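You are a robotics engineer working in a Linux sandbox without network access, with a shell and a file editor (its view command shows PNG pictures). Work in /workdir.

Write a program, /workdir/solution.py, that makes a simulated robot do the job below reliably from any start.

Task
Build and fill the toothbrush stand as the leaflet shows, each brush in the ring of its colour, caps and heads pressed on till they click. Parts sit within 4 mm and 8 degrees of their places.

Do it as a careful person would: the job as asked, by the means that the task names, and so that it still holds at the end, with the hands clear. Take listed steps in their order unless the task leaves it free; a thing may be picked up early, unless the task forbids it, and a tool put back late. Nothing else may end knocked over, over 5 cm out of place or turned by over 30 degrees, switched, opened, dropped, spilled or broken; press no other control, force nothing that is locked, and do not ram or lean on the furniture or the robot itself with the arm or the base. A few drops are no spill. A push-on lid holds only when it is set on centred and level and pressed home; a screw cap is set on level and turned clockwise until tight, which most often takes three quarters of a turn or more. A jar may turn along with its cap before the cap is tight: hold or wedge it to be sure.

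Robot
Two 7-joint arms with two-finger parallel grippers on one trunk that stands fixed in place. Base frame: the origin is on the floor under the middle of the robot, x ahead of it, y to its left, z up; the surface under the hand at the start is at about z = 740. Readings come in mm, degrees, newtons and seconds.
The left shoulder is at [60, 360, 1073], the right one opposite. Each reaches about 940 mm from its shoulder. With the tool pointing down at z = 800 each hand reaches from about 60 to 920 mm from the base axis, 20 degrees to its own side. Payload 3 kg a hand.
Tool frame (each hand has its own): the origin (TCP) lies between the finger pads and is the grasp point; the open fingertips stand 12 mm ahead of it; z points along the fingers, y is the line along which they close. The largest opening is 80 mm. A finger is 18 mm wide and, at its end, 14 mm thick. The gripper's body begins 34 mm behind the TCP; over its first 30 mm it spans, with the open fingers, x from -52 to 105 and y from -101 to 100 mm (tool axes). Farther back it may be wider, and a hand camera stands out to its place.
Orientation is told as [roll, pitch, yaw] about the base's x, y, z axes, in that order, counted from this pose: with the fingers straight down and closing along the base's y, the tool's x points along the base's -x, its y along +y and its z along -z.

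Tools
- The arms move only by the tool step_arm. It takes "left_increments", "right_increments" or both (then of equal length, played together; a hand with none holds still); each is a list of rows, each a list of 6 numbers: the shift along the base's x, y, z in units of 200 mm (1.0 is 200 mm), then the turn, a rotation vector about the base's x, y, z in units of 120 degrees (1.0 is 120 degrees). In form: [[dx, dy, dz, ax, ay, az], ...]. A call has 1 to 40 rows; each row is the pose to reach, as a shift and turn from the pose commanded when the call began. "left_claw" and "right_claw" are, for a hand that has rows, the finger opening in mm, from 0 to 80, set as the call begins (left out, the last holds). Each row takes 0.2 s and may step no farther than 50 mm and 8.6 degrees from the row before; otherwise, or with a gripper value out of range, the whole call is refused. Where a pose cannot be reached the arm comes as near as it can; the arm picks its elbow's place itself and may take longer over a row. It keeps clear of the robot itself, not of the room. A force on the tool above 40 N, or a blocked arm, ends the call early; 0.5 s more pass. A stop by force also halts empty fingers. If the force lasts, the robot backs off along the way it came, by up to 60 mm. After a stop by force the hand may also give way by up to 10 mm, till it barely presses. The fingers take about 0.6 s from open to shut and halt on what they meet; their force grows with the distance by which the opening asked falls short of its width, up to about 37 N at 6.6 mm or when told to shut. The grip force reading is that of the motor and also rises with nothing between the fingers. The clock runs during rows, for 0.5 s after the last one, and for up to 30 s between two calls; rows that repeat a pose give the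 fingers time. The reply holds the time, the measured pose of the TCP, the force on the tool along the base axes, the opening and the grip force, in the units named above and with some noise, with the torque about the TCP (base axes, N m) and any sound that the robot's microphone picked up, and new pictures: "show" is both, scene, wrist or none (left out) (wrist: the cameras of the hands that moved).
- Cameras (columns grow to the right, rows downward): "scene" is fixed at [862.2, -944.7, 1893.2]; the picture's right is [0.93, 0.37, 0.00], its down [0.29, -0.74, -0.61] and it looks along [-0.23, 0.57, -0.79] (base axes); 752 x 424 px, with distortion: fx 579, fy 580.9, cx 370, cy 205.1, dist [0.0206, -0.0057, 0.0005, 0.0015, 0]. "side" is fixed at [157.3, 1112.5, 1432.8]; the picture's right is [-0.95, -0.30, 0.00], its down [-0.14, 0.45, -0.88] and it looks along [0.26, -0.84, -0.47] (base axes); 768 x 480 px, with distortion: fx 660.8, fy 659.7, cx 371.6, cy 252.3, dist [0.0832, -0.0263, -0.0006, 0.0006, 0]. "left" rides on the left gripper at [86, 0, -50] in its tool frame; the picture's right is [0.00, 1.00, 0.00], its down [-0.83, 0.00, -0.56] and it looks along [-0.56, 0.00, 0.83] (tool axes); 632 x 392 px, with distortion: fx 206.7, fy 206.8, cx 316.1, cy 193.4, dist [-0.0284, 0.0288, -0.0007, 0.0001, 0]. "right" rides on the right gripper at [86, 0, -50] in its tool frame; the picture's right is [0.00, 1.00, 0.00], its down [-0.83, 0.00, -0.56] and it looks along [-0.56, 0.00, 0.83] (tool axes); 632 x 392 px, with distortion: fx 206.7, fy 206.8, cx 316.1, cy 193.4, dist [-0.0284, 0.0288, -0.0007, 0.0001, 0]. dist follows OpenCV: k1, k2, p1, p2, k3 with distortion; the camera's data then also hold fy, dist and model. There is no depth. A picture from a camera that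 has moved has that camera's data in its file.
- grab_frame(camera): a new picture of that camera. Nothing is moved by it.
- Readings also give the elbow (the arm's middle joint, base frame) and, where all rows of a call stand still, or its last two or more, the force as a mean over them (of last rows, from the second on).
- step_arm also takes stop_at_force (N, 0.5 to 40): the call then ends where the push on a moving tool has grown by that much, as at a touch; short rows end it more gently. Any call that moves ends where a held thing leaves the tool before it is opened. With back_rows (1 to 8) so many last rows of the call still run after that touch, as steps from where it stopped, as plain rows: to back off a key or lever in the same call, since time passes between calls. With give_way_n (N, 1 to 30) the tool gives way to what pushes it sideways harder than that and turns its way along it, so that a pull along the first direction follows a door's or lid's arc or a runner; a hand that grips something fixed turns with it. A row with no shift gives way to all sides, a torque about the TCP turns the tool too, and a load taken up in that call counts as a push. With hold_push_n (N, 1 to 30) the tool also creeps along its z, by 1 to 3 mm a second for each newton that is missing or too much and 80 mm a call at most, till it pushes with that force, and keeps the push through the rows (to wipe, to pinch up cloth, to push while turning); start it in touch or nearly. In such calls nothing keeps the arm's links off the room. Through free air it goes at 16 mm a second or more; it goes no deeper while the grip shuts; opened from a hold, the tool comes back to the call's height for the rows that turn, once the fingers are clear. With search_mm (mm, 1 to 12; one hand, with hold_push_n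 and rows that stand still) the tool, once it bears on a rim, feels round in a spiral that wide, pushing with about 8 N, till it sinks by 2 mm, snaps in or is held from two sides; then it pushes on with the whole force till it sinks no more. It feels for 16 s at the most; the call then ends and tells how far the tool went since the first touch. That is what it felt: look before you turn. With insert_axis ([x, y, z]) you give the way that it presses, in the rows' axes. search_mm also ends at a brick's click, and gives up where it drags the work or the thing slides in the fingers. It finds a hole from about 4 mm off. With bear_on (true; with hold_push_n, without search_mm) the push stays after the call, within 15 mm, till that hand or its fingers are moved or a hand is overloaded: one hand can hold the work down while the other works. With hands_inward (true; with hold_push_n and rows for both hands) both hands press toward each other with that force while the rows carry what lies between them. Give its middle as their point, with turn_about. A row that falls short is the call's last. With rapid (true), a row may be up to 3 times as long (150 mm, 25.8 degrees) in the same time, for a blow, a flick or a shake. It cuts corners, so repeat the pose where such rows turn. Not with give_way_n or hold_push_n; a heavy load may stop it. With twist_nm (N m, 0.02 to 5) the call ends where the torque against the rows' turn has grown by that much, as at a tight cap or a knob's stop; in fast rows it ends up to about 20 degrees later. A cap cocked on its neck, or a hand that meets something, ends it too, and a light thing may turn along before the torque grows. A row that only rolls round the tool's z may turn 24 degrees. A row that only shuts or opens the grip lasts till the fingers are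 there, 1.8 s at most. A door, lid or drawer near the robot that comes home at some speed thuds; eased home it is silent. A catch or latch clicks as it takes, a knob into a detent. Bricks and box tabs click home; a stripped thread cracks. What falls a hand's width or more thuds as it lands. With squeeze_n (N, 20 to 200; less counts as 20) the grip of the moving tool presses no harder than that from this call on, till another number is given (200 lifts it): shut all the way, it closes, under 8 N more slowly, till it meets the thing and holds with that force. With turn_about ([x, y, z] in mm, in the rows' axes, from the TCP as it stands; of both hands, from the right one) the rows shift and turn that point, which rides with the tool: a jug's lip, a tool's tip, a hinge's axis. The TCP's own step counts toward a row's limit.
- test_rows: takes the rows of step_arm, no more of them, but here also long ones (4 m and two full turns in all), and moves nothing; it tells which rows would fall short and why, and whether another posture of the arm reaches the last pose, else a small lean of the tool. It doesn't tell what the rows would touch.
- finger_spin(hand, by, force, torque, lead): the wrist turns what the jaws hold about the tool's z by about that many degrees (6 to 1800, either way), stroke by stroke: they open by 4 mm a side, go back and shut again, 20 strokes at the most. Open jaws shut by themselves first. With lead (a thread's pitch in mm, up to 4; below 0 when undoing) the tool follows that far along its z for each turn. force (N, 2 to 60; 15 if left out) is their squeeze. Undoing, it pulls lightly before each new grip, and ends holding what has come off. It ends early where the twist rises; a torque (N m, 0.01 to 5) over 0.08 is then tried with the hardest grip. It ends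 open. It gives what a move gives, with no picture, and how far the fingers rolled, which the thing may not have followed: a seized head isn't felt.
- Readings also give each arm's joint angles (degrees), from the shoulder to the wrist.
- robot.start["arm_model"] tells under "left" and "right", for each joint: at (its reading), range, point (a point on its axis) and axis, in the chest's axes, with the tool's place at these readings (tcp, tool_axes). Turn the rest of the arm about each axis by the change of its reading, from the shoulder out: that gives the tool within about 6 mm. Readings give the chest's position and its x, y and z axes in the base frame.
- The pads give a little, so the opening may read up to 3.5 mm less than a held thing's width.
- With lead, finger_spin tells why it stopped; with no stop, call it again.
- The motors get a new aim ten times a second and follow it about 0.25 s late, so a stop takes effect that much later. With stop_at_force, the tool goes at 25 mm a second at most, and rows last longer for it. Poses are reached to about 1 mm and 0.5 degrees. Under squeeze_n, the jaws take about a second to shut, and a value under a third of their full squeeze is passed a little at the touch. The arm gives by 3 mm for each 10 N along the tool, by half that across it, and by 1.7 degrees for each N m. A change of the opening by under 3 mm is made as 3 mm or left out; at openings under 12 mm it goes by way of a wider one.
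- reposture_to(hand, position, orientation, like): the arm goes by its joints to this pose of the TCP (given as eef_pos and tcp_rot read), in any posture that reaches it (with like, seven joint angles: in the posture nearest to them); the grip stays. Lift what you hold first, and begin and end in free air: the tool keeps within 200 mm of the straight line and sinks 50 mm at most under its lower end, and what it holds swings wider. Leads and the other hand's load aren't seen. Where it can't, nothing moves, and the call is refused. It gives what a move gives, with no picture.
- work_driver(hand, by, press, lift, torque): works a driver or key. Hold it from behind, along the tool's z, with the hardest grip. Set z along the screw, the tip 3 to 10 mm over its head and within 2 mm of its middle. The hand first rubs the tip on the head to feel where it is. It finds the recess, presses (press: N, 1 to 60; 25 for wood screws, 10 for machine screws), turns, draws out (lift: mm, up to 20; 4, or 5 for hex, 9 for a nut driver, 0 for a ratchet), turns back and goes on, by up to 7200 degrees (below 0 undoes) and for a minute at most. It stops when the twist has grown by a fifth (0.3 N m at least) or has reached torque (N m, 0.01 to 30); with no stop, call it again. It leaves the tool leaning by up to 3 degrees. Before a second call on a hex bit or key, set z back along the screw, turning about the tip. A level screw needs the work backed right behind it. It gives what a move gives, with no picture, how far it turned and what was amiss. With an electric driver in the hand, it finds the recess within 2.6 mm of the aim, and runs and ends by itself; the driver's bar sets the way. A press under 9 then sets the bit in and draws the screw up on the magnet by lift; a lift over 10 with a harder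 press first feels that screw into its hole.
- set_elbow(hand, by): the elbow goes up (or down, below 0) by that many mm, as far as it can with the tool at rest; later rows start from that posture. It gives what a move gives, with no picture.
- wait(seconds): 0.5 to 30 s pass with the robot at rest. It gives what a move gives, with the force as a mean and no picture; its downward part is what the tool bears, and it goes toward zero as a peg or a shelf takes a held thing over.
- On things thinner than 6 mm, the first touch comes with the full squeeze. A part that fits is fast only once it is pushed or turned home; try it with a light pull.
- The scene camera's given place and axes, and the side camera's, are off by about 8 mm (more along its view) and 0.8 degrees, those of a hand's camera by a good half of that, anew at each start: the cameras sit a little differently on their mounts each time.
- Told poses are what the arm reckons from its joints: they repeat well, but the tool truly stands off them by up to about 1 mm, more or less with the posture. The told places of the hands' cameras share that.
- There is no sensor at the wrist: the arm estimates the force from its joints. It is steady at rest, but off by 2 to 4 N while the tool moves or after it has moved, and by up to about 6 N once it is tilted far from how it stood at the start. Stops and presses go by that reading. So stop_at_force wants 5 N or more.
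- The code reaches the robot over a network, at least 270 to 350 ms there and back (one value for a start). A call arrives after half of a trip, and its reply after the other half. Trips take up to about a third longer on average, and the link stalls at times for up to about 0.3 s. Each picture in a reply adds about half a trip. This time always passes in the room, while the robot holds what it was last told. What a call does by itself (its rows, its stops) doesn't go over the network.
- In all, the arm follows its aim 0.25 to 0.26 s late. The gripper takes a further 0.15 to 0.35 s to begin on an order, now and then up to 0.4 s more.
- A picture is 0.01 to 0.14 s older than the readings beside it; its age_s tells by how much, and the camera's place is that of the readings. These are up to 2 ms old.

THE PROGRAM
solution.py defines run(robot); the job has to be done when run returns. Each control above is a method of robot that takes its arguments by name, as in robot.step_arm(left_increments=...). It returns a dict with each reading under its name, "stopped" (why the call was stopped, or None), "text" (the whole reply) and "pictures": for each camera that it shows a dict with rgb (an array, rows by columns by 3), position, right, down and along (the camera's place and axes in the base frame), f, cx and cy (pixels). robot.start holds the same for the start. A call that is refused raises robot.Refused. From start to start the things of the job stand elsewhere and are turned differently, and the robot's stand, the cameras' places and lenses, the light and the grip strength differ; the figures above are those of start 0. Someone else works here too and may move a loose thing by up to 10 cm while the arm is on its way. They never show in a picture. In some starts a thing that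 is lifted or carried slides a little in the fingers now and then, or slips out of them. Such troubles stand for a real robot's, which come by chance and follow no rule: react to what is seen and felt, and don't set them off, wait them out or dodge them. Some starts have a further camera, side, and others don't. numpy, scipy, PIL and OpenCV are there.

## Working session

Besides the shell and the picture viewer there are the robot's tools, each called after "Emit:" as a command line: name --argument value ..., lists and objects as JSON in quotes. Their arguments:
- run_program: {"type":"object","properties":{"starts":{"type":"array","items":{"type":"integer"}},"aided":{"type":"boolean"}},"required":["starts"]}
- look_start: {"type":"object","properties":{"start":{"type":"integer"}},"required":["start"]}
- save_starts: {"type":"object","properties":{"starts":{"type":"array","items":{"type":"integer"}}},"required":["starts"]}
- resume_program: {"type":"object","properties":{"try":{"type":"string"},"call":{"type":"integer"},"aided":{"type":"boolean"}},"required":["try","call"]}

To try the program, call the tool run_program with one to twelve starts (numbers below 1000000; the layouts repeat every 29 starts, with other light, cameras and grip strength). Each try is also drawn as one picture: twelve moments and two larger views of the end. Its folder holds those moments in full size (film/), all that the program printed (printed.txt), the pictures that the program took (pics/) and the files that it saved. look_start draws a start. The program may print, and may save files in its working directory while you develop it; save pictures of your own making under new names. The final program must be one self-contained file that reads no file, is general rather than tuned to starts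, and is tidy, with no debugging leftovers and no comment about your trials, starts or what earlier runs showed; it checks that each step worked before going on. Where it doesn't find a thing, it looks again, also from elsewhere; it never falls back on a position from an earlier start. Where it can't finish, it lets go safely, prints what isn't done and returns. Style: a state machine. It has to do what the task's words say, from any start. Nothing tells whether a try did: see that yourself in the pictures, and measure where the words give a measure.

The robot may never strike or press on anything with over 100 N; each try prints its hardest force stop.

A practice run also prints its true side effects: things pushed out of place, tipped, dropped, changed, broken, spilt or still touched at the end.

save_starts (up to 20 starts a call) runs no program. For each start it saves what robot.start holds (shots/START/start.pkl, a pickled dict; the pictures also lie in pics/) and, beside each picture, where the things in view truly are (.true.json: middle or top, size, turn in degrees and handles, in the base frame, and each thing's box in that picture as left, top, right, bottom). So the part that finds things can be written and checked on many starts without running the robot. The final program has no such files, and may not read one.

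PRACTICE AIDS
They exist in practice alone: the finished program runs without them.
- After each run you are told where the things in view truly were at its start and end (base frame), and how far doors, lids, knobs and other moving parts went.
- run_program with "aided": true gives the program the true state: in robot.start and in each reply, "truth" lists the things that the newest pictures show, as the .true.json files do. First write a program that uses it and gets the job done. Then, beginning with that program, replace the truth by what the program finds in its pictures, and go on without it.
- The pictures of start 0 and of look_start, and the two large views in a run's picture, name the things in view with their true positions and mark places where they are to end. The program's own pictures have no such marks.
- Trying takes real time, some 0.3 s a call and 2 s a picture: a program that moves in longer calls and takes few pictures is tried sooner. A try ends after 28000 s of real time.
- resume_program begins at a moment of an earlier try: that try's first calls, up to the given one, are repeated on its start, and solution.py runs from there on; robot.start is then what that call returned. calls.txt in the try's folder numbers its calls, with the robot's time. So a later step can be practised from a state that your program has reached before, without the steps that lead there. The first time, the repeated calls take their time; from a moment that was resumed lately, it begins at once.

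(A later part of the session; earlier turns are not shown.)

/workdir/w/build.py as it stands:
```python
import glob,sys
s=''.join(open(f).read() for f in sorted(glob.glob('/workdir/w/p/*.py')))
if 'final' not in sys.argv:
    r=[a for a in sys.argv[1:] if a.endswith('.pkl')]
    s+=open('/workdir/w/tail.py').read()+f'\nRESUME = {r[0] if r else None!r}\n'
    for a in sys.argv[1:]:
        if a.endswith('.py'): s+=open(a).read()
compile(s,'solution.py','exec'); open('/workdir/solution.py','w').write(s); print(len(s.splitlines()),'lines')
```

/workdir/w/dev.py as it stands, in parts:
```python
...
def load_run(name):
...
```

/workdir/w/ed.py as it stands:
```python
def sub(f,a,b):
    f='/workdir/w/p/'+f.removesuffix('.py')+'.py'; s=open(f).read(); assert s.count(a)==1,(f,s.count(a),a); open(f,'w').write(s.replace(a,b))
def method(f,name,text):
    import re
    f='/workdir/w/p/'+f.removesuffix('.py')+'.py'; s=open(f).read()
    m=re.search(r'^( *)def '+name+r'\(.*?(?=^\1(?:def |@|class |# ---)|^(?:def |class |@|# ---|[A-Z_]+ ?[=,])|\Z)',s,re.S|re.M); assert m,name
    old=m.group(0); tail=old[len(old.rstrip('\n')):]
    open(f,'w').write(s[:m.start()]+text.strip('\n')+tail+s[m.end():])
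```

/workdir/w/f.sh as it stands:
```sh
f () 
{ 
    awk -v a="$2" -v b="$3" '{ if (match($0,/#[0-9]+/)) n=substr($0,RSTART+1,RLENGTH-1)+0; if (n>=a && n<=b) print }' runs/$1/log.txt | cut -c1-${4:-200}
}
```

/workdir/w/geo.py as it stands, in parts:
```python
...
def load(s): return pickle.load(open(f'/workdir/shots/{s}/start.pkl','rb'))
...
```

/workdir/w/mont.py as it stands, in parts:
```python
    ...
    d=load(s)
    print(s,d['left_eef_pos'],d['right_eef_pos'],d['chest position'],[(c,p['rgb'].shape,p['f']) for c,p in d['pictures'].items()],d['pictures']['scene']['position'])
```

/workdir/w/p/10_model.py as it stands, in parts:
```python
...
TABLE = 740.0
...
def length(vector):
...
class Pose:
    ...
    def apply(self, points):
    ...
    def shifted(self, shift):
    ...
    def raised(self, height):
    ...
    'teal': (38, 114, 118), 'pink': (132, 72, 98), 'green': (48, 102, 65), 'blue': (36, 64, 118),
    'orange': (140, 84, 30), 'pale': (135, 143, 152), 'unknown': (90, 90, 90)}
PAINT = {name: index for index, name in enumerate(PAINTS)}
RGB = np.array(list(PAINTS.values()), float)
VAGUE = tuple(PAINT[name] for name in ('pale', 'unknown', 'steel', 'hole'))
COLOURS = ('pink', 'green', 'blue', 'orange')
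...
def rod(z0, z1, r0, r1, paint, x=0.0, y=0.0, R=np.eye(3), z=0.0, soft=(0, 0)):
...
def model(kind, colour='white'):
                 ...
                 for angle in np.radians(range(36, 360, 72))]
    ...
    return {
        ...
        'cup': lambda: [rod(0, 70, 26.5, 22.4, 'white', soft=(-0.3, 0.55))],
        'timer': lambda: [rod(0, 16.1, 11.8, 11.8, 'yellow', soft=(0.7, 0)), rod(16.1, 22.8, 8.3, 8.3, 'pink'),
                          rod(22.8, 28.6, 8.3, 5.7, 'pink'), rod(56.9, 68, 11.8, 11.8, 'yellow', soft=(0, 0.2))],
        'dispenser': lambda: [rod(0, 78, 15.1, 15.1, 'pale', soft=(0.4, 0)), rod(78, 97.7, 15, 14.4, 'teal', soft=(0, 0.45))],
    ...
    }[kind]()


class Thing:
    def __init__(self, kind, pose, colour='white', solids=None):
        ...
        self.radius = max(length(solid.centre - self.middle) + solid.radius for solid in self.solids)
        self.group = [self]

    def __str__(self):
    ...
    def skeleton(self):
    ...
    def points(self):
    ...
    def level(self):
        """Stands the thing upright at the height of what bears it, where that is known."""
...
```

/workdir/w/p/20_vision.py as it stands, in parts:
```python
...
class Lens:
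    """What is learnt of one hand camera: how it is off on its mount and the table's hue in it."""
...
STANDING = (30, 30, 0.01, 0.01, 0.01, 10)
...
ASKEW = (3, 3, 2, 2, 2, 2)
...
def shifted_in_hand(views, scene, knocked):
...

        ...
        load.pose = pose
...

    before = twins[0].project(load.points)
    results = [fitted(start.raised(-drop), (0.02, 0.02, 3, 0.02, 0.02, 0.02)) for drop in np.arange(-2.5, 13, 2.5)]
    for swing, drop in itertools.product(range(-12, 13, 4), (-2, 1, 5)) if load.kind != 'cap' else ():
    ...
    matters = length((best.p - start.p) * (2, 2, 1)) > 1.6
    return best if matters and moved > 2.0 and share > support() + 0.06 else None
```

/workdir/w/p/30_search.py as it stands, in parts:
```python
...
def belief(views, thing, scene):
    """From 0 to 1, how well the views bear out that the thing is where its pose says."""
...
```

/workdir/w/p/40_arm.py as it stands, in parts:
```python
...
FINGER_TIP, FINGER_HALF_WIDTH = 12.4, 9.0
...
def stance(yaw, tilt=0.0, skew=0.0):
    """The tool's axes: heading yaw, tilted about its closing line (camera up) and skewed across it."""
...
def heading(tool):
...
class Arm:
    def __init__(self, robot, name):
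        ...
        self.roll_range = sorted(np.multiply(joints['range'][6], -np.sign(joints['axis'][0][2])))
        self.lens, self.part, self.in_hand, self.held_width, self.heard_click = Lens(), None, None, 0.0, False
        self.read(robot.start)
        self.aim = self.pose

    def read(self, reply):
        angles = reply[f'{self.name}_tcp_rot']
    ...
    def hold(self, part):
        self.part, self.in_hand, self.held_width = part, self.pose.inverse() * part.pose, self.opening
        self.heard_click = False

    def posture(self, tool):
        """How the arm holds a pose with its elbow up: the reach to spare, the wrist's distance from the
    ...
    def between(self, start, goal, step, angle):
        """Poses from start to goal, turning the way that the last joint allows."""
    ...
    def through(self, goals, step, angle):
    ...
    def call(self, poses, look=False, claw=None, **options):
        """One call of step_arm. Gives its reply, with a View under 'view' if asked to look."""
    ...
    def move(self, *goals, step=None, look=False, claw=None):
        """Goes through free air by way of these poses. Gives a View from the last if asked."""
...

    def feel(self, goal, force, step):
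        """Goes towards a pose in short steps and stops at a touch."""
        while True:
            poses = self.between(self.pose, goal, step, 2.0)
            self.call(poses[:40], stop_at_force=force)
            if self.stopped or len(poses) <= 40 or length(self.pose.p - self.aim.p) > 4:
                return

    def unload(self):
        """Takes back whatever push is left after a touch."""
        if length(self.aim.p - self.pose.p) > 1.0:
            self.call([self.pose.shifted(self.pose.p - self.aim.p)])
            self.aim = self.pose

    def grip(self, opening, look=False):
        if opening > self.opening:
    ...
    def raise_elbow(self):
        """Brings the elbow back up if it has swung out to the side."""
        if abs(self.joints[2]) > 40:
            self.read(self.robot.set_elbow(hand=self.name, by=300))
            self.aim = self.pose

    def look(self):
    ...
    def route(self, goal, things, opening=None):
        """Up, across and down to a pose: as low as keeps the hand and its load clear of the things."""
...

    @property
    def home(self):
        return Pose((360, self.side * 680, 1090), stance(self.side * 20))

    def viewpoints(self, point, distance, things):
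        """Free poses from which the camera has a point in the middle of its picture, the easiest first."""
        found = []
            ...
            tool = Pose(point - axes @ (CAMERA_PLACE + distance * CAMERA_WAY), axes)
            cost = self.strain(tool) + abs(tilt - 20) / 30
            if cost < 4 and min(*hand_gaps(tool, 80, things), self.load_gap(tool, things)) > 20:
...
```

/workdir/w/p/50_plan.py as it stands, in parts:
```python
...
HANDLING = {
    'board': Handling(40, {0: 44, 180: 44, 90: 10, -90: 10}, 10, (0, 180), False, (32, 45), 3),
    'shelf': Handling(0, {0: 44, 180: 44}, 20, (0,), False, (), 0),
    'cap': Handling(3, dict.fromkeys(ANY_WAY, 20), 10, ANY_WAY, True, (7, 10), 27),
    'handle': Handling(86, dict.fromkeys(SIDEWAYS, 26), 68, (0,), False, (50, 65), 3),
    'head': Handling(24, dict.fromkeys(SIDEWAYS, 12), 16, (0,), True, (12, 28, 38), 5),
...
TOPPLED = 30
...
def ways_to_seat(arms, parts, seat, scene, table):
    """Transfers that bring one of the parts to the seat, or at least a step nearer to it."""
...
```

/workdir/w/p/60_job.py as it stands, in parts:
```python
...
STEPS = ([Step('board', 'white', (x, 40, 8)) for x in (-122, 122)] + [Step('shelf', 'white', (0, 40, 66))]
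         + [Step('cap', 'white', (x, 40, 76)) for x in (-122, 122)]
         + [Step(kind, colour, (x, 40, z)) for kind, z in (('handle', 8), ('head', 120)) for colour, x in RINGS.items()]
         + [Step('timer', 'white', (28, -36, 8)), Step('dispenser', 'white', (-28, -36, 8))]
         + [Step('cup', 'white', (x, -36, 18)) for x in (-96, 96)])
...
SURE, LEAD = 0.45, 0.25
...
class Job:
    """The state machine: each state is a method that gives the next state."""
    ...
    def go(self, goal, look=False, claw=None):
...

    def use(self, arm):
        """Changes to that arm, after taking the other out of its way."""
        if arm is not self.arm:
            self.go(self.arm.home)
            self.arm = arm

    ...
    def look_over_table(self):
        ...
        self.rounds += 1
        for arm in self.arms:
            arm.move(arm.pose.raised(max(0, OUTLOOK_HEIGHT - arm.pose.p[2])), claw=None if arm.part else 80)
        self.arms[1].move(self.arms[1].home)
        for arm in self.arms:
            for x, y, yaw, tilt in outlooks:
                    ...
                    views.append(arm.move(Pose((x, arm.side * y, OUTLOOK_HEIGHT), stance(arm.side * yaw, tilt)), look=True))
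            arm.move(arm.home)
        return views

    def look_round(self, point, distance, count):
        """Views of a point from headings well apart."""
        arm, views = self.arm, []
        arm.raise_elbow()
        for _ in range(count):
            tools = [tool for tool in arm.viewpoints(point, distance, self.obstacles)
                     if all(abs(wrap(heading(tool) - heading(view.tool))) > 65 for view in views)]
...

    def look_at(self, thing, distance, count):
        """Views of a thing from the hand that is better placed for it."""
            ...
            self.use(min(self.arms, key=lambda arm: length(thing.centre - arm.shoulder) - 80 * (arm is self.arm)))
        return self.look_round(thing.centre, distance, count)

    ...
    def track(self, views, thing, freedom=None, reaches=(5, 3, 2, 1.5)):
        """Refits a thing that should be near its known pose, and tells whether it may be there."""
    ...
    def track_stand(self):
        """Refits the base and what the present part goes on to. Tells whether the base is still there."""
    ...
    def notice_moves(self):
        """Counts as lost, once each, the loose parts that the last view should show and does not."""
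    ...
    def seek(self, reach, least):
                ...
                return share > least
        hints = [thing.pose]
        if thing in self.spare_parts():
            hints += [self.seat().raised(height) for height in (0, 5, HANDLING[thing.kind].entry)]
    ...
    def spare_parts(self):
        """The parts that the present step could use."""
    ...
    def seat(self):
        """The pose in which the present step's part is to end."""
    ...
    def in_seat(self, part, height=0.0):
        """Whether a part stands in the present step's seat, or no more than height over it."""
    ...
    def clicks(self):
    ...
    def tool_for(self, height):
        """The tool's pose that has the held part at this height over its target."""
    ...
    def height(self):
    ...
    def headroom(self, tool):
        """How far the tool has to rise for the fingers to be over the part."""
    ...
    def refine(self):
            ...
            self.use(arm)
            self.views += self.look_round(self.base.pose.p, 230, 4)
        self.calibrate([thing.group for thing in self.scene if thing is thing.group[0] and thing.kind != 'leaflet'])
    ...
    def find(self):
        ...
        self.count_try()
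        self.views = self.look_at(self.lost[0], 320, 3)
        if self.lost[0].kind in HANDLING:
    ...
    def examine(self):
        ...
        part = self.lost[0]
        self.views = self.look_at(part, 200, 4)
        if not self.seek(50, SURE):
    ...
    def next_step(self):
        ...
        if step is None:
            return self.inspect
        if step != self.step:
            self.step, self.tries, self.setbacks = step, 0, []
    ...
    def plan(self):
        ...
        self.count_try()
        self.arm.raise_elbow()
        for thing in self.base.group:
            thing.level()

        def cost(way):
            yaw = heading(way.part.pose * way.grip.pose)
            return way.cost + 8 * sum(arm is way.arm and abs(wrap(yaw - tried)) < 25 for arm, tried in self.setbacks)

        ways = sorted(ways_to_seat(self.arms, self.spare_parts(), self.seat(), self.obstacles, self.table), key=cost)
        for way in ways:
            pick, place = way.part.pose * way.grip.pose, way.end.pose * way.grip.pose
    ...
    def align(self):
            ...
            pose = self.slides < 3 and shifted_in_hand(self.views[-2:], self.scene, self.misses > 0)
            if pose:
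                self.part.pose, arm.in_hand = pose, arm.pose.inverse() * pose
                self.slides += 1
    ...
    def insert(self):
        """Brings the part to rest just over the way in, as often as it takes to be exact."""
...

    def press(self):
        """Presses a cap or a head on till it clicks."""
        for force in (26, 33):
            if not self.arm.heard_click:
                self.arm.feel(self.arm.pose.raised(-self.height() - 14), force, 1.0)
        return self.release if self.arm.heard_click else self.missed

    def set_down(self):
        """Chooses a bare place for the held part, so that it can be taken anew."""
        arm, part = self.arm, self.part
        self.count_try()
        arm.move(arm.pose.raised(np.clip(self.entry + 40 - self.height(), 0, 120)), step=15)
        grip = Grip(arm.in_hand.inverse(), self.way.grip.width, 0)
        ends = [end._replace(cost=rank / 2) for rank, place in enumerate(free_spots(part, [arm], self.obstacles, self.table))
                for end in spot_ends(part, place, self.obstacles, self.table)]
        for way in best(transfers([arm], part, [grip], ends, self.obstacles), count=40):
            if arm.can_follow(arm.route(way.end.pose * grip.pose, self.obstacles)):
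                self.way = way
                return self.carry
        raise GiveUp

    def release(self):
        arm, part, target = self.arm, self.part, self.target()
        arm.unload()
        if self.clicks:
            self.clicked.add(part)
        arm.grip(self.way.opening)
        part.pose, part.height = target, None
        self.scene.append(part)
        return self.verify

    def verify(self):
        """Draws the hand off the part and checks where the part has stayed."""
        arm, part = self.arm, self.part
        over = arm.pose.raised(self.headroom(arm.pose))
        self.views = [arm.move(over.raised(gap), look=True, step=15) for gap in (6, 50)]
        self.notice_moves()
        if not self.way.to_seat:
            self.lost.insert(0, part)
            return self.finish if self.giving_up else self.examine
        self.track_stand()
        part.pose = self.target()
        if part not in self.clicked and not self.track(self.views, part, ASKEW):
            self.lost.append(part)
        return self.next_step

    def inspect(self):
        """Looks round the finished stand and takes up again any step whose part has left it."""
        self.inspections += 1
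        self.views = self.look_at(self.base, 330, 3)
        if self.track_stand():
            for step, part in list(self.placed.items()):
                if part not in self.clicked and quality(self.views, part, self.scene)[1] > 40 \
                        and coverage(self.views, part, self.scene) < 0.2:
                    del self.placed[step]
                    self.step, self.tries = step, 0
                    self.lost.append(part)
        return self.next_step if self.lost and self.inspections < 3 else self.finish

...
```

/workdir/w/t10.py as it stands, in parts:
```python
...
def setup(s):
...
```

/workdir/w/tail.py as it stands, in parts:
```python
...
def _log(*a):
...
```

```bash
cd /workdir; . w/f.sh; f 018_start135 66 72 170 | grep -v fit; f 018_start136 136 143 170 | grep -v fit; cd w; cat t10.py; python3 - <<'E'
from t10 import *
for s in range(29):
    try:
        arms,S,table=setup(s)
        L=[t for t in S if t.kind=='leaflet']
        print(s, [(t.points.min(0).round().tolist(),t.points.max(0).round().tolist()) for t in L], table.low, table.high)
    except Exception as e: print(s,e)
E
python3 - <<'E'
from dev import *
for n in ('018_start135','018_start136'):
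    R=load_run(n)
    for k,r in R.items():
        if (n[-1]=='5' and 30<k<80) or (n[-1]=='6' and 85<k<145): print(n[-3:],k,r['hand'][0],r['p'].round(),np.round(r['q']))
E
```

```text
   #66 t185 r n2 [ 705.3 -227.8  799.9] h70/1 e[0.  0.1 0. ] 0.1 F[0.9, -0.8, 2.0] w64.0 q3:16    
== verify #66 ('board', 'white', 122) 
   #67 t187 r n5 [ 704.4 -228.   846.8] h70/1 e[-0.9 -0.2 -0.4] 0.1 F[0.4, 0.0, 0.2] w64.0 q3:17    LOOK
   #68 t189 r n4 [ 705.2 -228.   891.4] h70/1 e[-0.1 -0.2  0.2] 0.1 F[-0.3, -0.5, -0.2] w64.0 q3:18    LOOK
== next_step #68 ('board', 'white', 122) 
== plan #68 ('shelf', 'white', 0) 
   #69 t196 r n16 [ 359.6 -679.4 1090.2] h-20/0 e[-0.4  0.6  0.2] 0.2 F[0.6, -0.8, 0.2] w64.0 q3:-8    
== approach #70 ('shelf', 'white', 0) shelf left cost 10.6 spin None end [ 510. -255.  747.] tilt 0>0
   #71 t200 l n18 [739.9 210.1 841. ] h-85/0 e[-0.1 -0.1 -0.4] 0.1 F[-2.0, 0.4, 1.1] w56.0 q3:-128    LOOK
   #72 t202 l n3 [740.5 210.5 789.9] h-85/0 e[-0.3  0.   0.7] 0.1 F[-1.3, 0.6, 1.4] w56.0 q3:-128    LOOK
== grasp #72 ('shelf', 'white', 0) 
   #136 t346 r n1 [ 360.  -679.8 1090.2] h-20/0 e[0.  0.2 0.2] 0.1 F[-0.5, 0.4, -0.5] w80.0 q3:-12    
   #137 t350 l n19 [ 471.1  479.9 1089.8] h0/20 e[ 1.1 -0.1 -0.2] 0.3 F[0.2, -3.5, 0.0] w80.0 q3:47    LOOK
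   #138 t353 l n9 [ 559.7  339.2 1090.1] h60/15 e[-0.3 -0.8  0.1] 0.2 F[-0.2, -1.2, -1.1] w80.0 q3:60    LOOK
   #139 t356 l n9 [ 620.   330.  1089.7] h-0/5 e[ 0.   0.  -0.3] 0.4 F[0.7, -2.6, -1.4] w80.0 q3:69    LOOK
   #140 t359 l n11 [ 559.8  220.4 1089.8] h-70/15 e[-0.2  0.4 -0.2] 0.2 F[0.9, -1.7, 0.6] w80.0 q3:93    LOOK
   #141 t362 l n10 [ 400.   130.2 1090.5] h-0/20 e[0.  0.2 0.5] 0.2 F[1.9, -1.8, 0.8] w80.0 q3:127    LOOK
   #142 t366 l n12 [ 359.8  679.7 1089.9] h20/0 e[-0.2 -0.3 -0.1] 0.3 F[-0.1, -0.8, -0.3] w80.0 q3:117    
   #143 t368 r n6 [ 469.9 -478.9 1090.3] h-0/20 e[-0.1  1.1  0.3] 0.2 F[1.0, -0.4, 1.2] w80.0 q3:5    LOOK
from dev import *
import geo
class R: pass
LF={(s%29):[d for d in pickle.load(open(f'det{s}.pkl','rb')) if d[0]=='leaflet'][0] for s in range(100,112)}
class FT:
    def __init__(s,xs): s.low,s.high=np.array([xs-50,-700.]),np.array([xs+670,700.])
    def room(s,p): return np.minimum(p[:,:2]-s.low,s.high-(200,0)-p[:,:2]).min(1)
def setup(s):
    r=R(); r.start=geo.load(s); arms=[Arm(r,'left'),Arm(r,'right')]; S=from_truth(geo.truth(s))
    if s in LF: S.append(Thing('leaflet',Pose(LF[s][2],LF[s][3])))
    return arms,S,FT(min(t.pose.p[0] for t in S))
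if __name__=='__main__':
  for s in map(int,sys.argv[1:]):
    arms,S,table=setup(s); t0=time.time()
    base=[t for t in S if t.kind=='base'][0]; done=[]; line=''
    for k,c,place in STEPS:
        seat=base.pose*Pose(place); P=[t for t in S if (t.kind,t.colour)==(k,c) and t not in done]
        if not P: line+=' ?'; continue
        W=sorted(ways_to_seat(arms,P,seat,S,table),key=lambda w:w.cost); w=W[0] if W else None; p=w.part if w else P[0]
        line+=f' {k[:2]}'+(f'{"" if w.to_seat else "*"}{w.arm.name[0].upper()}{w.cost:.0f}' if w else '!!!')
        p.pose=seat; done.append(p)
    print(s,line,round(time.time()-t0),flush=True)
0 [] [ 287. -700.] [1007.  700.]
1 [] [ 344. -700.] [1064.  700.]
2 [] [ 353. -700.] [1073.  700.]
3 [] [ 376. -700.] [1096.  700.]
4 [] [ 316. -700.] [1036.  700.]
5 [] [ 392. -700.] [1112.  700.]
6 [] [ 376. -700.] [1096.  700.]
7 [] [ 488. -700.] [1208.  700.]
8 [] [ 399. -700.] [1119.  700.]
9 [] [ 335. -700.] [1055.  700.]
10 [] [ 334. -700.] [1054.  700.]
11 [] [ 290. -700.] [1010.  700.]
12 [] [ 262. -700.] [982. 700.]
13 [([852.0, -272.0, 739.0], [1082.0, 169.0, 1026.0])] [ 412. -700.] [1132.  700.]
14 [([682.0, -171.0, 739.0], [888.0, 263.0, 1026.0])] [ 303. -700.] [1023.  700.]
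15 [([855.0, -234.0, 739.0], [1082.0, 206.0, 1026.0])] [ 399. -700.] [1119.  700.]
16 [([802.0, -133.0, 739.0], [969.0, 287.0, 1026.0])] [ 341. -700.] [1061.  700.]
17 [([856.0, -243.0, 739.0], [1054.0, 189.0, 1026.0])] [ 405. -700.] [1125.  700.]
18 [([779.0, -8.0, 739.0], [1016.0, 435.0, 1026.0])] [ 403. -700.] [1123.  700.]
19 [([848.0, -325.0, 739.0], [1027.0, 100.0, 1026.0])] [ 458. -700.] [1178.  700.]
20 [([899.0, -227.0, 739.0], [1078.0, 198.0, 1026.0])] [ 436. -700.] [1156.  700.]
21 [([824.0, -149.0, 739.0], [1004.0, 276.0, 1026.0])] [ 410. -700.] [1130.  700.]
22 [([677.0, -132.0, 739.0], [849.0, 290.0, 1026.0])] [ 207. -700.] [927. 700.]
23 [([775.0, -265.0, 739.0], [1037.0, 183.0, 1026.0])] [ 373. -700.] [1093.  700.]
24 [([811.0, -212.0, 739.0], [1015.0, 222.0, 1026.0])] [ 455. -700.] [1175.  700.]
25 [] [ 393. -700.] [1113.  700.]
26 [] [ 415. -700.] [1135.  700.]
27 [] [ 447. -700.] [1167.  700.]
28 [] [ 443. -700.] [1163.  700.]
135 31 l [642. -75. 869.] [ 51.  41. -16.  94.  11.  35.  12.]
135 33 l [709. -91. 887.] [ 43.  56. -19.  65.  41.  60.  93.]
135 36 r [623. 106. 898.] [ 16.  45.  30.  85. -19.  52. -48.]
135 37 r [623. 106. 846.] [ 17.  50.  28.  84. -20.  47. -48.]
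135 40 r [622. 106. 798.] [ 18.  55.  26.  83. -22.  44. -48.]
135 41 r [622. 106. 798.] [ 18.  55.  26.  83. -22.  44. -48.]
135 42 r [787.   1. 850.] [ 16.  67.  20.  49. -15.  61. -40.]
135 43 r [789.   2. 836.] [ 17.  70.  19.  46. -15.  62. -41.]
135 44 r [788.   2. 820.] [ 17.  70.  19.  47. -15.  60. -40.]
135 49 r [789.   1. 848.] [ 17.  68.  19.  46. -14.  63. -41.]
135 50 r [789.   1. 891.] [ 16.  65.  20.  46. -14.  66. -41.]
135 52 r [616. 166. 898.] [ 29.  54.  23.  66. -20.  65. -44.]
135 53 r [616. 166. 845.] [ 29.  58.  22.  65. -21.  60. -44.]
135 56 r [616. 166. 797.] [ 30.  62.  21.  65. -22.  56. -44.]
135 57 r [616. 166. 797.] [ 30.  62.  21.  65. -22.  56. -44.]
135 58 r [ 706. -228.  850.] [ -4.  37.  17. 102. -14.  44. -50.]
135 59 r [ 704. -227.  834.] [ -3.  38.  16. 102. -15.  41. -49.]
135 60 r [ 704. -229.  819.] [ -4.  40.  16. 102. -15.  40. -50.]
135 67 r [ 704. -228.  847.] [ -4.  37.  17. 102. -14.  43. -50.]
135 68 r [ 705. -228.  891.] [ -5.  32.  18. 102. -13.  47. -51.]
135 71 l [740. 210. 841.] [ 152.  -58. -128.   88.  -51.   60.  -46.]
135 72 l [740. 210. 790.] [ 153.  -65. -128.   86.  -57.   58.  -45.]
135 75 l [741. 211. 770.] [ 154.  -67. -130.   85.  -58.   57.  -45.]
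135 76 l [741. 211. 770.] [ 154.  -67. -129.   85.  -58.   57.  -45.]
135 77 l [610. -55. 890.] [164. -88. -89.  88. -88.  91. -16.]
136 87 l [584. 321. 911.] [-22.  13.  22. 129.  22.  45.  64.]
136 90 l [596. 310. 910.] [ -46.   17.   51.  132.  -26.   36. -136.]
136 94 l [ 419.  559. 1090.] [-85. -37.  54. 137.  16.  72. -84.]
136 95 l [ 660.  479. 1090.] [-130.  -26.  108.  101.   26.   72.  -58.]
136 96 l [ 640.  100. 1089.] [-96. -40. 101.  94.  40.  80.  20.]
136 97 l [ 380.   61. 1090.] [-39. -45.  60. 133.  55.  90.  50.]
136 99 r [ 420. -560. 1090.] [-54. -24.  27. 138.  -3.  69. -68.]
136 100 r [ 660. -480. 1089.] [-48.  13.  40. 102.  -9.  68. -35.]
136 101 r [ 640. -100. 1091.] [-15.  20.  45.  96. -15.  71.  53.]
136 102 r [ 379.  -61. 1090.] [-13. -27.  44. 135.  39.  74.  62.]
136 105 l [ 569.  300. 1027.] [-40.  10.  46. 114.   2.  77.  26.]
136 107 l [ 575.  317. 1028.] [-42.   8.  53. 118. -22.  73. -39.]
136 109 l [ 592.  314. 1027.] [ -43.   -8.   50.  136.  -14.   36. -122.]
136 112 l [574. 293. 912.] [-40.  13.  50. 135. -48.  40. -73.]
136 114 l [593. 296. 913.] [-28.  25.  40. 114. -27.  68. -12.]
136 116 l [593. 316. 912.] [-32.  22.  35. 118.   1.  59.  41.]
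136 118 l [574. 319. 912.] [-28.   8.  31. 140.  30.  26.  96.]
136 120 l [ 583.  293. 1029.] [-28.  -3.  30. 129.  27.  52.  85.]
136 122 l [ 569.  301. 1029.] [-30.   8.  35. 114.   4.  78.  25.]
136 124 l [ 574.  318. 1028.] [-28.   6.  39. 118. -19.  72. -41.]
136 126 l [589. 292. 912.] [-25.  21.  38. 119. -31.  63. -28.]
136 128 l [595. 311. 911.] [-26.  23.  31. 114.  -4.  64.  27.]
136 130 l [579. 320. 911.] [-25.  10.  26. 135.  27.  36.  79.]
136 133 l [569. 296. 911.] [-34.   8.  41. 140. -48.  27. -92.]
136 137 l [ 471.  480. 1090.] [-64. -14.  47. 124.   4.  85. -21.]
136 138 l [ 560.  339. 1090.] [-65.  -9.  60. 119.  21.  75.  47.]
136 139 l [ 620.  330. 1090.] [-62.  11.  69. 109. -11.  72.  11.]
136 140 l [ 560.  220. 1090.] [-70.   8.  93. 114. -19.  77. -40.]
136 141 l [ 400.  130. 1090.] [-92.  24. 127. 129.  -6.  82.  42.]
136 143 r [ 470. -479. 1090.] [-19. -10.   5. 124.  -4.  85. -13.]
136 144 r [ 560. -341. 1090.] [-15.  -4.  12. 120.  14.  74.  52.]
```

```bash
cd /workdir/w; cp -r p p_old4; python3 - <<'E'
from ed import *
# sand
sub('10_model',"'orange': (140, 84, 30), 'pale': (135, 143, 152), 'unknown': (90, 90, 90)}","'orange': (140, 84, 30), 'pale': (135, 143, 152), 'sand': (132, 72, 98), 'unknown': (90, 90, 90)}")
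sub('10_model',"('pale', 'unknown', 'steel', 'hole'))","('pale', 'sand', 'unknown', 'steel', 'hole'))")
sub('10_model',"rod(16.1, 22.8, 8.3, 8.3, 'pink'),","rod(16.1, 22.8, 8.3, 8.3, 'sand'),")
sub('10_model',"rod(22.8, 28.6, 8.3, 5.7, 'pink')","rod(22.8, 28.6, 8.3, 5.7, 'sand')")
sub('10_model',"        self.group = [self]\n","        self.group, self.origin = [self], None\n")
# arm
sub('40_arm',"""        self.lens, self.part, self.in_hand, self.held_width, self.heard_click = Lens(), None, None, 0.0, False
        self.read(robot.start)
        self.aim = self.pose
""","""        self.lens, self.part, self.in_hand, self.held_width, self.heard_click = Lens(), None, None, 0.0, False
        self.home = Pose((540, self.side * 740, 1060), stance(self.side * 30))
        self.read(robot.start)
        self.aim, self.first_joints = self.pose, list(map(float, self.joints))
""")
sub('40_arm',"""    @property
    def home(self):
        return Pose((360, self.side * 680, 1090), stance(self.side * 20))

""","")
sub('40_arm',"        self.heard_click = False\n\n","        self.heard_click, part.origin = False, part.pose\n\n")
method('40_arm','feel','''
    def feel(self, goal, force, step):
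        """Goes towards a pose in short steps and stops at a touch. A push that it does not feel is taken back."""
        while True:
            poses = self.between(self.pose, goal, step, 2.0)
            self.call(poses[:40], stop_at_force=force)
            if self.stopped or len(poses) <= 40 or length(self.pose.p - self.aim.p) > 4:
                break
        if length(self.aim.p - self.pose.p) > 1.5:
            self.call([self.pose.shifted(self.pose.p - self.aim.p)])
            self.aim = self.pose
''')
sub('40_arm','''    def unload(self):
        """Takes back whatever push is left after a touch."""
        if length(self.aim.p - self.pose.p) > 1.0:
            self.call([self.pose.shifted(self.pose.p - self.aim.p)])
            self.aim = self.pose

''','')
sub('40_arm','''        if abs(self.joints[2]) > 40:
            self.read(self.robot.set_elbow(hand=self.name, by=300))
            self.aim = self.pose
''','''        if abs(self.joints[2]) > 35:
            self.read(self.robot.set_elbow(hand=self.name, by=300))
            self.aim = self.pose

    @property
    def is_twisted(self):
        return abs(self.joints[2]) > 65

    def untwist(self):
        """At its home, brings the arm back to the kind of posture that it began with."""
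        self.raise_elbow()
        if self.is_twisted:
            with contextlib.suppress(self.robot.Refused):
                self.read(self.robot.reposture_to(hand=self.name, position=self.home.p.tolist(), like=self.first_joints,
                                                  orientation=[0.0, 0.0, float(heading(self.home))]))
                self.aim = self.pose
''')
sub('40_arm','''    def viewpoints(self, point, distance, things):
        """Free poses from which the camera has a point in the middle of its picture, the easiest first."""''','''    def viewpoints(self, point, distance, best_tilt, things):
        """Free poses from which the camera has a point in the middle of its picture, the easiest first."""''')
sub('40_arm',"abs(tilt - 20) / 30","abs(tilt - best_tilt) / (30 if best_tilt > 0 else 12)")
# job
sub('60_job','''    def use(self, arm):
        """Changes to that arm, after taking the other out of its way."""
        if arm is not self.arm:
            self.go(self.arm.home)
''','''    def park(self):
        self.go(self.arm.home)
        self.arm.untwist()

    def use(self, arm):
        """Changes to that arm, after taking the other out of its way."""
        if arm is not self.arm:
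            self.park()
''')
sub('60_job','''        for arm in self.arms:
            for x, y, yaw, tilt in outlooks:
''','''        for arm in self.arms:
            for x, y, yaw, tilt in outlooks:
                arm.raise_elbow()
''')
sub('60_job','''            arm.move(arm.home)
        return views''','''            arm.move(arm.home)
            arm.untwist()
        return views''')
sub('60_job','''    def look_round(self, point, distance, count):
        """Views of a point from headings well apart."""
        arm, views = self.arm, []
        arm.raise_elbow()
        for _ in range(count):
            tools = [tool for tool in arm.viewpoints(point, distance, self.obstacles)''','''    def look_round(self, point, distance, tilts):
        """Views of a point from headings well apart, with about these tilts of the tool."""
        arm, views = self.arm, []
        for tilt in tilts:
            arm.raise_elbow()
            tools = [tool for tool in arm.viewpoints(point, distance, tilt, self.obstacles)''')
sub('60_job',"def look_at(self, thing, distance, count):","def look_at(self, thing, distance, tilts):")
sub('60_job',"return self.look_round(thing.centre, distance, count)","return self.look_round(thing.centre, distance, tilts)")
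sub('60_job',"self.look_round(self.base.pose.p, 230, 4)","self.look_round(self.base.pose.p, 230, (20, 20, 20, 20))")
sub('60_job',"self.look_at(self.lost[0], 320, 3)","self.look_at(self.lost[0], 320, (20, 5, 20))")
sub('60_job',"self.look_at(part, 200, 4)","self.look_at(part, 200, (5, -12, 20, -12))")
sub('60_job',"self.look_at(self.base, 330, 3)","self.look_at(self.base, 330, (5, -12, 5))")
sub('60_job',"        hints = [thing.pose]\n","        hints = [thing.pose, thing.origin] if thing.origin else [thing.pose]\n")
sub('60_job',"            return self.inspect\n","            return self.inspect if self.inspections < 2 else self.finish\n")
sub('60_job',"return self.next_step if self.lost and self.inspections < 3 else self.finish","return self.next_step if self.lost else self.finish")
sub('60_job','''        self.arm.raise_elbow()
        for thing in self.base.group:
            thing.level()
''','''        self.arm.raise_elbow()
        if self.arm.is_twisted:
            self.park()
        for thing in self.base.group:
            thing.level()
''')
sub('60_job','''        ways = sorted(ways_to_seat(self.arms, self.spare_parts(), self.seat(), self.obstacles, self.table), key=cost)
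        for way in ways:''','''        parts = [part for part in self.spare_parts() if self.in_seat(part, HANDLING[part.kind].entry)] or self.spare_parts()
        for way in sorted(ways_to_seat(self.arms, parts, self.seat(), self.obstacles, self.table), key=cost):''')
sub('60_job','''        self.go(self.arm.home)
        return self.plan''','''        self.park()
        return self.plan''')
sub('60_job','''            if pose:
                self.part.pose''','''            if pose and self.part.kind == 'cap':
                if self.tries < 6:
                    return self.set_down
            elif pose:
                self.part.pose''')
method('60_job','press','''
    def press(self):
        """Presses a cap or a head on till it clicks."""
        for force, depth in ((26, 14), (34, 24)):
            if not self.arm.heard_click:
                self.arm.feel(self.arm.pose.raised(-self.height() - depth), force, 1.0)
        return self.release if self.arm.heard_click or self.part.kind == 'cap' else self.missed

    def push_home(self):
        """Presses with shut fingertips on a cap that sits on its pin but has not clicked."""
        arm, top = self.arm, self.part.pose.apply((0, 0, self.part.skeleton[:, 2].max()))
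        axes = arm.pose.R
        tool = Pose(top - axes @ (FINGER_HALF_WIDTH * np.clip(-12 * axes[2, 0], -1, 1), 0, FINGER_TIP), axes)
        arm.grip(0)
        arm.move(tool.raised(20), tool.raised(6), step=15)
        arm.feel(tool.raised(-22), 32, 1.0)
        if arm.heard_click or length(arm.pose.p - tool.p) < 4:
            self.clicked.add(self.part)
        arm.move(tool.raised(50), step=15)
        return self.next_step
''')
method('60_job','release','''
    def release(self):
        arm, part, target = self.arm, self.part, self.target()
        if self.clicks and arm.heard_click:
            self.clicked.add(part)
        arm.grip(self.way.opening)
        part.pose, part.height = target, None
        self.scene.append(part)
        return self.verify
''')
method('60_job','verify','''
    def verify(self):
        """Draws the hand off the part and checks where the part has stayed."""
        arm, part = self.arm, self.part
        over = arm.pose.raised(self.headroom(arm.pose))
        self.views = [arm.move(over.raised(gap), look=True, step=15) for gap in (6, 50)]
        self.notice_moves()
        if not self.way.to_seat:
            part.pose = part.pose.raised(TABLE - part.points[:, 2].min())
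            if part.origin.lean < TOPPLED and self.track(self.views, part, STANDING) \\
                    and belief(self.views, part, self.scene) > SURE:
                part.height = TABLE
                return self.next_step
            self.lost.insert(0, part)
            return self.finish if self.giving_up else self.examine
        self.track_stand()
        part.pose = self.target()
        if part not in self.clicked:
            if not self.track(self.views, part, ASKEW):
                self.lost.append(part)
            elif part.kind == 'cap' and self.in_seat(part, 4):
                return self.push_home
        return self.next_step
''')
# cap shifts
sub('20_vision',"    return best if matters and moved > 2.0 and share","    return best if matters and moved > (3.5 if load.kind == 'cap' else 2.0) and share")
sub('20_vision',"np.arange(-2.5, 13, 2.5)","np.arange(-5 if load.kind == 'cap' else -2.5, 13, 2.5)")
E
cat t12.py; cd ..; . w/f.sh; grep -n "orient\|locate timer" runs/018_start136/log.txt | cut -c1-200
```

```text
from dev import *
import collections
rng=np.random.default_rng(0); out=collections.defaultdict(list)
for run in sys.argv[1:]:
    R=load_run(run)
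    for r in R.values():
        if not r['load'] or r['state']!='align' or r['n']-1 not in R: continue
        v0=rview(R[r['n']-1])
        v=rview(r); S=things_of(r['scene']); L=v.load[0]; P=L.pose; ax=stance(heading(v.tool))
        for case in range(3):
            sw=(0,0,rng.choice([-9,-5,5,9]))[case]; dr=(0,rng.uniform(3,7),rng.uniform(-1,1))[case]
            L.pose=(v.tool*Pose(R=turn('y',sw))*v.tool.inverse()*P).raised(dr); t0=time.time()
            Q=shifted_in_hand([v0,v],S,case==2); hit=Q is not None; Q=Q or L.pose
            e=np.r_[((Q.p-P.p)@ax)[[0,2]],(to_vector(Q.R@P.R.T)@ax)[1]]
            out[L.kind,case].append((hit,e,run[-3:],r['n'],r['state'][0],time.time()-t0))
for k in sorted(out):
    o=out[k]; E=np.array([x[1] for x in o]); bad=[(x[2],x[3],x[4],x[0],np.round(x[1],1).tolist()) for x in o if (np.abs(x[1])>(1.5,2.2,3)).any()]
    print(k,len(o),'changed',sum(x[0] for x in o),'med',np.median(E,0),'t%.1f'%o[0][5],'bad',len(bad),bad[:3])
336:  orient board [581.5 304.6 744.8] y-78.7 l3.6 centre [581.5 301.5 793.2] axis [-0.0, -0.06, 1.0] b0.78
897:  locate timer 0.66 [480.1 175.  809.8] y46.0 l179.1
898:  orient timer [480.2 174.9 808.3] y-14.1 l178.6 centre [479.5 175.  779.4] axis [-0.02, 0.0, -1.0] b0.65
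```

```bash
cd /workdir; sed -n 880,900p runs/018_start136/log.txt | cut -c1-170
```

```text
   #450 t1234 r n2 [480.1 175.6 802.1] h-9/0 e[0.  0.1 0. ] 0.0 F[0.7, -0.6, 0.6] w43.7 q3:6    
== verify #450 ('timer', 'white', 28) 
   #451 t1236 r n4 [479.9 175.2 835.1] h-9/0 e[-0.2 -0.4 -0.3] 0.0 F[-0.1, 0.0, 0.7] w43.7 q3:6    LOOK
   #452 t1238 r n4 [480.5 175.3 879.8] h-9/0 e[ 0.4 -0.3  0.4] 0.0 F[-0.2, -0.6, -1.0] w43.7 q3:7    LOOK
== examine #452 ('timer', 'white', 28) timer [480. 175. 747.] y0.0 l0.0
   #453 t1243 r n22 [ 359.3 -679.8 1089.4] h-20/0 e[-0.7  0.2 -0.6] 0.1 F[0.0, 0.6, 0.5] w43.7 q3:-43    
   #456 t1249 l n16 [493.8 180.7 893.2] h20/20 e[-0.5  0.5 -0.6] 0.0 F[1.3, -1.4, -0.2] w79.8 q3:120    LOOK
   #458 t1254 l n14 [487.9 161.7 893.9] h-60/20 e[ 0.3 -0.1  0.1] 0.3 F[0.5, -0.3, 0.1] w79.8 q3:126    LOOK
   #460 t1258 l n14 [467.7 165.1 894.6] h-140/20 e[-0.6 -0.1  0.8] 0.4 F[0.7, -0.7, -0.5] w79.8 q3:119    LOOK
   #462 t1264 l n21 [474.8 182.3 893.6] h22/20 e[ 0.6  0.3 -0.5] 0.4 F[0.6, -3.4, 0.3] w79.8 q3:117    
   #463 t1268 l n13 [477.2 190.1 894.2] h100/20 e[-0.2  0.1  0.4] 0.5 F[1.2, -0.9, -0.9] w79.8 q3:101    LOOK
  search timer 0.50 [478.7 175.1 739.6] y0.9 l1.2 0.3s
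  search timer 0.50 [478.7 175.1 739.8] y0.3 l1.2 0.3s
  search timer 0.00 [  0.    0.  751.8] y0.0 l90.0 0.3s
  search timer 0.00 [  0.    0.  769.8] y0.0 l90.0 0.3s
  search timer 0.66 [480.2 175.  809.2] y6.3 l178.7 0.3s
  search timer 0.66 [480.1 175.  809.8] y46.0 l179.1 0.3s
  locate timer 0.66 [480.1 175.  809.8] y46.0 l179.1
  orient timer [480.2 174.9 808.3] y-14.1 l178.6 centre [479.5 175.  779.4] axis [-0.02, 0.0, -1.0] b0.65
== next_step #463 ('timer', 'white', 28) 
== plan #463 ('timer', 'white', 28) 
```

```bash
cd /workdir; for d in runs/01[3-8]_*; do [ -f $d/log.txt ] && grep -B4 "SLIPPED" $d/log.txt | grep -v "  fit" | cut -c1-190 | sed "s|^|${d#runs/} |"; done; ls runs | tail -30 | tr '\n' ' '
```

```text
013_start101    #197 t415 r n2 [ 599.5 -251.5  783.8] h-47/14 e[0. 0. 0.] 0.0 F[-0.9, 0.2, -0.2] w8.9 q3:-50 {'squeeze_n': 200}   LOOK
013_start101 == carry #197 ('head', 'pink', -78.0) 
013_start101    SLIPPED [ 719.1 -544.7  817.6] 0.0 stopped in row 22 (right hand): the held thing left the tool; the commanded pose is now the measured one
013_start103    #115 t249 l n2 [439.8 277.6 801.3] h1/0 e[ 0.   0.1 -0.1] 0.0 F[0.7, 0.6, 1.5] w46.2 q3:13 {'squeeze_n': 25}   LOOK
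013_start103 == carry #115 ('cup', 'white', -96) 
013_start103    SLIPPED [530.7 414.5 842.1] 31.2 stopped in row 10 (left hand): the held thing left the tool; the commanded pose is now the measured one
018_start135    #136 t337 r n2 [510.2 344.6 758.7] h90/21 e[0.  0.1 0.1] 0.1 F[0.8, -1.9, 2.7] w43.2 q3:29    LOOK
018_start135 == carry #136 ('shelf', 'white', 0) 
018_start135    SLIPPED [510.5 344.4 842.3] 0.0 stopped in row 4 (right hand): the held thing left the tool; the commanded pose is now the measured one
018_start136    #57 t152 l n2 [581.3 300.4 798. ] h-77/0 e[-0.1  0.  -0.6] 0.0 F[-0.1, -0.6, 0.1] w43.9 q3:12    LOOK
018_start136 == carry #57 ('board', 'white', 122) 
018_start136    SLIPPED [605.2 268.1 840.3] 2.8 stopped in row 5 (left hand): the held thing left the tool; the commanded pose is now the measured one
008_start111 009_start100 010_start100 011_start101 011_start102 011_start103 012_start101 012_start103 013_start101 013_start103 014_start101 014_start102 014_start104 014_start105 014_start106 014_start107 015_start101 015_start107 016_start24 017_start122 017_start123 017_start135 017_start136 017_start140 017_start144 018_start123 018_start135 018_start136 018_start140 018_start144 
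```

```bash
cd /workdir/w; cat > x_drop.py <<'E'

# ======================= experiment: let parts fall on purpose
_carry = Job.carry
def carry(self):
    if 'drops' not in _G:
        rng = np.random.default_rng(int(abs(sum(self.robot.start['left_eef_pos']) * 10)) + SEED)
        kinds = rng.choice(KINDS, NDROP, replace=False)
        _G['drops'] = {rng.choice([i for i, s in enumerate(STEPS) if s.kind == k]): rng.uniform(0.15, 0.9) for k in kinds}
    i = STEPS.index(self.step)
    if i in _G['drops'] and self.way.to_seat:
        f = _G['drops'].pop(i); arm = self.arm
        poses = sum(arm.through(arm.route(self.tool_for(self.entry + 40), self.obstacles), 32, 7.8), [])
        poses = poses[:max(2, int(f * len(poses)))]
        arm.move(*poses[1::3], poses[-1])
        _log('   DROP', self.part, self.part.pose.p); print(f"DROP #{_G['n']} {self.part}", end='; ')
        arm.call([arm.pose.shifted((poses[-1].p - poses[-2].p) * 0.3)] * 2, claw=min(80, arm.opening + 6))
        arm.part = None
        raise Slipped
    return _carry(self)
Job.carry = carry
KINDS = ['board', 'shelf', 'cap', 'handle', 'head', 'timer', 'dispenser', 'cup']; NDROP = 3; SEED = 0
E
python3 build.py x_drop.py
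```

```text
2034 lines
```

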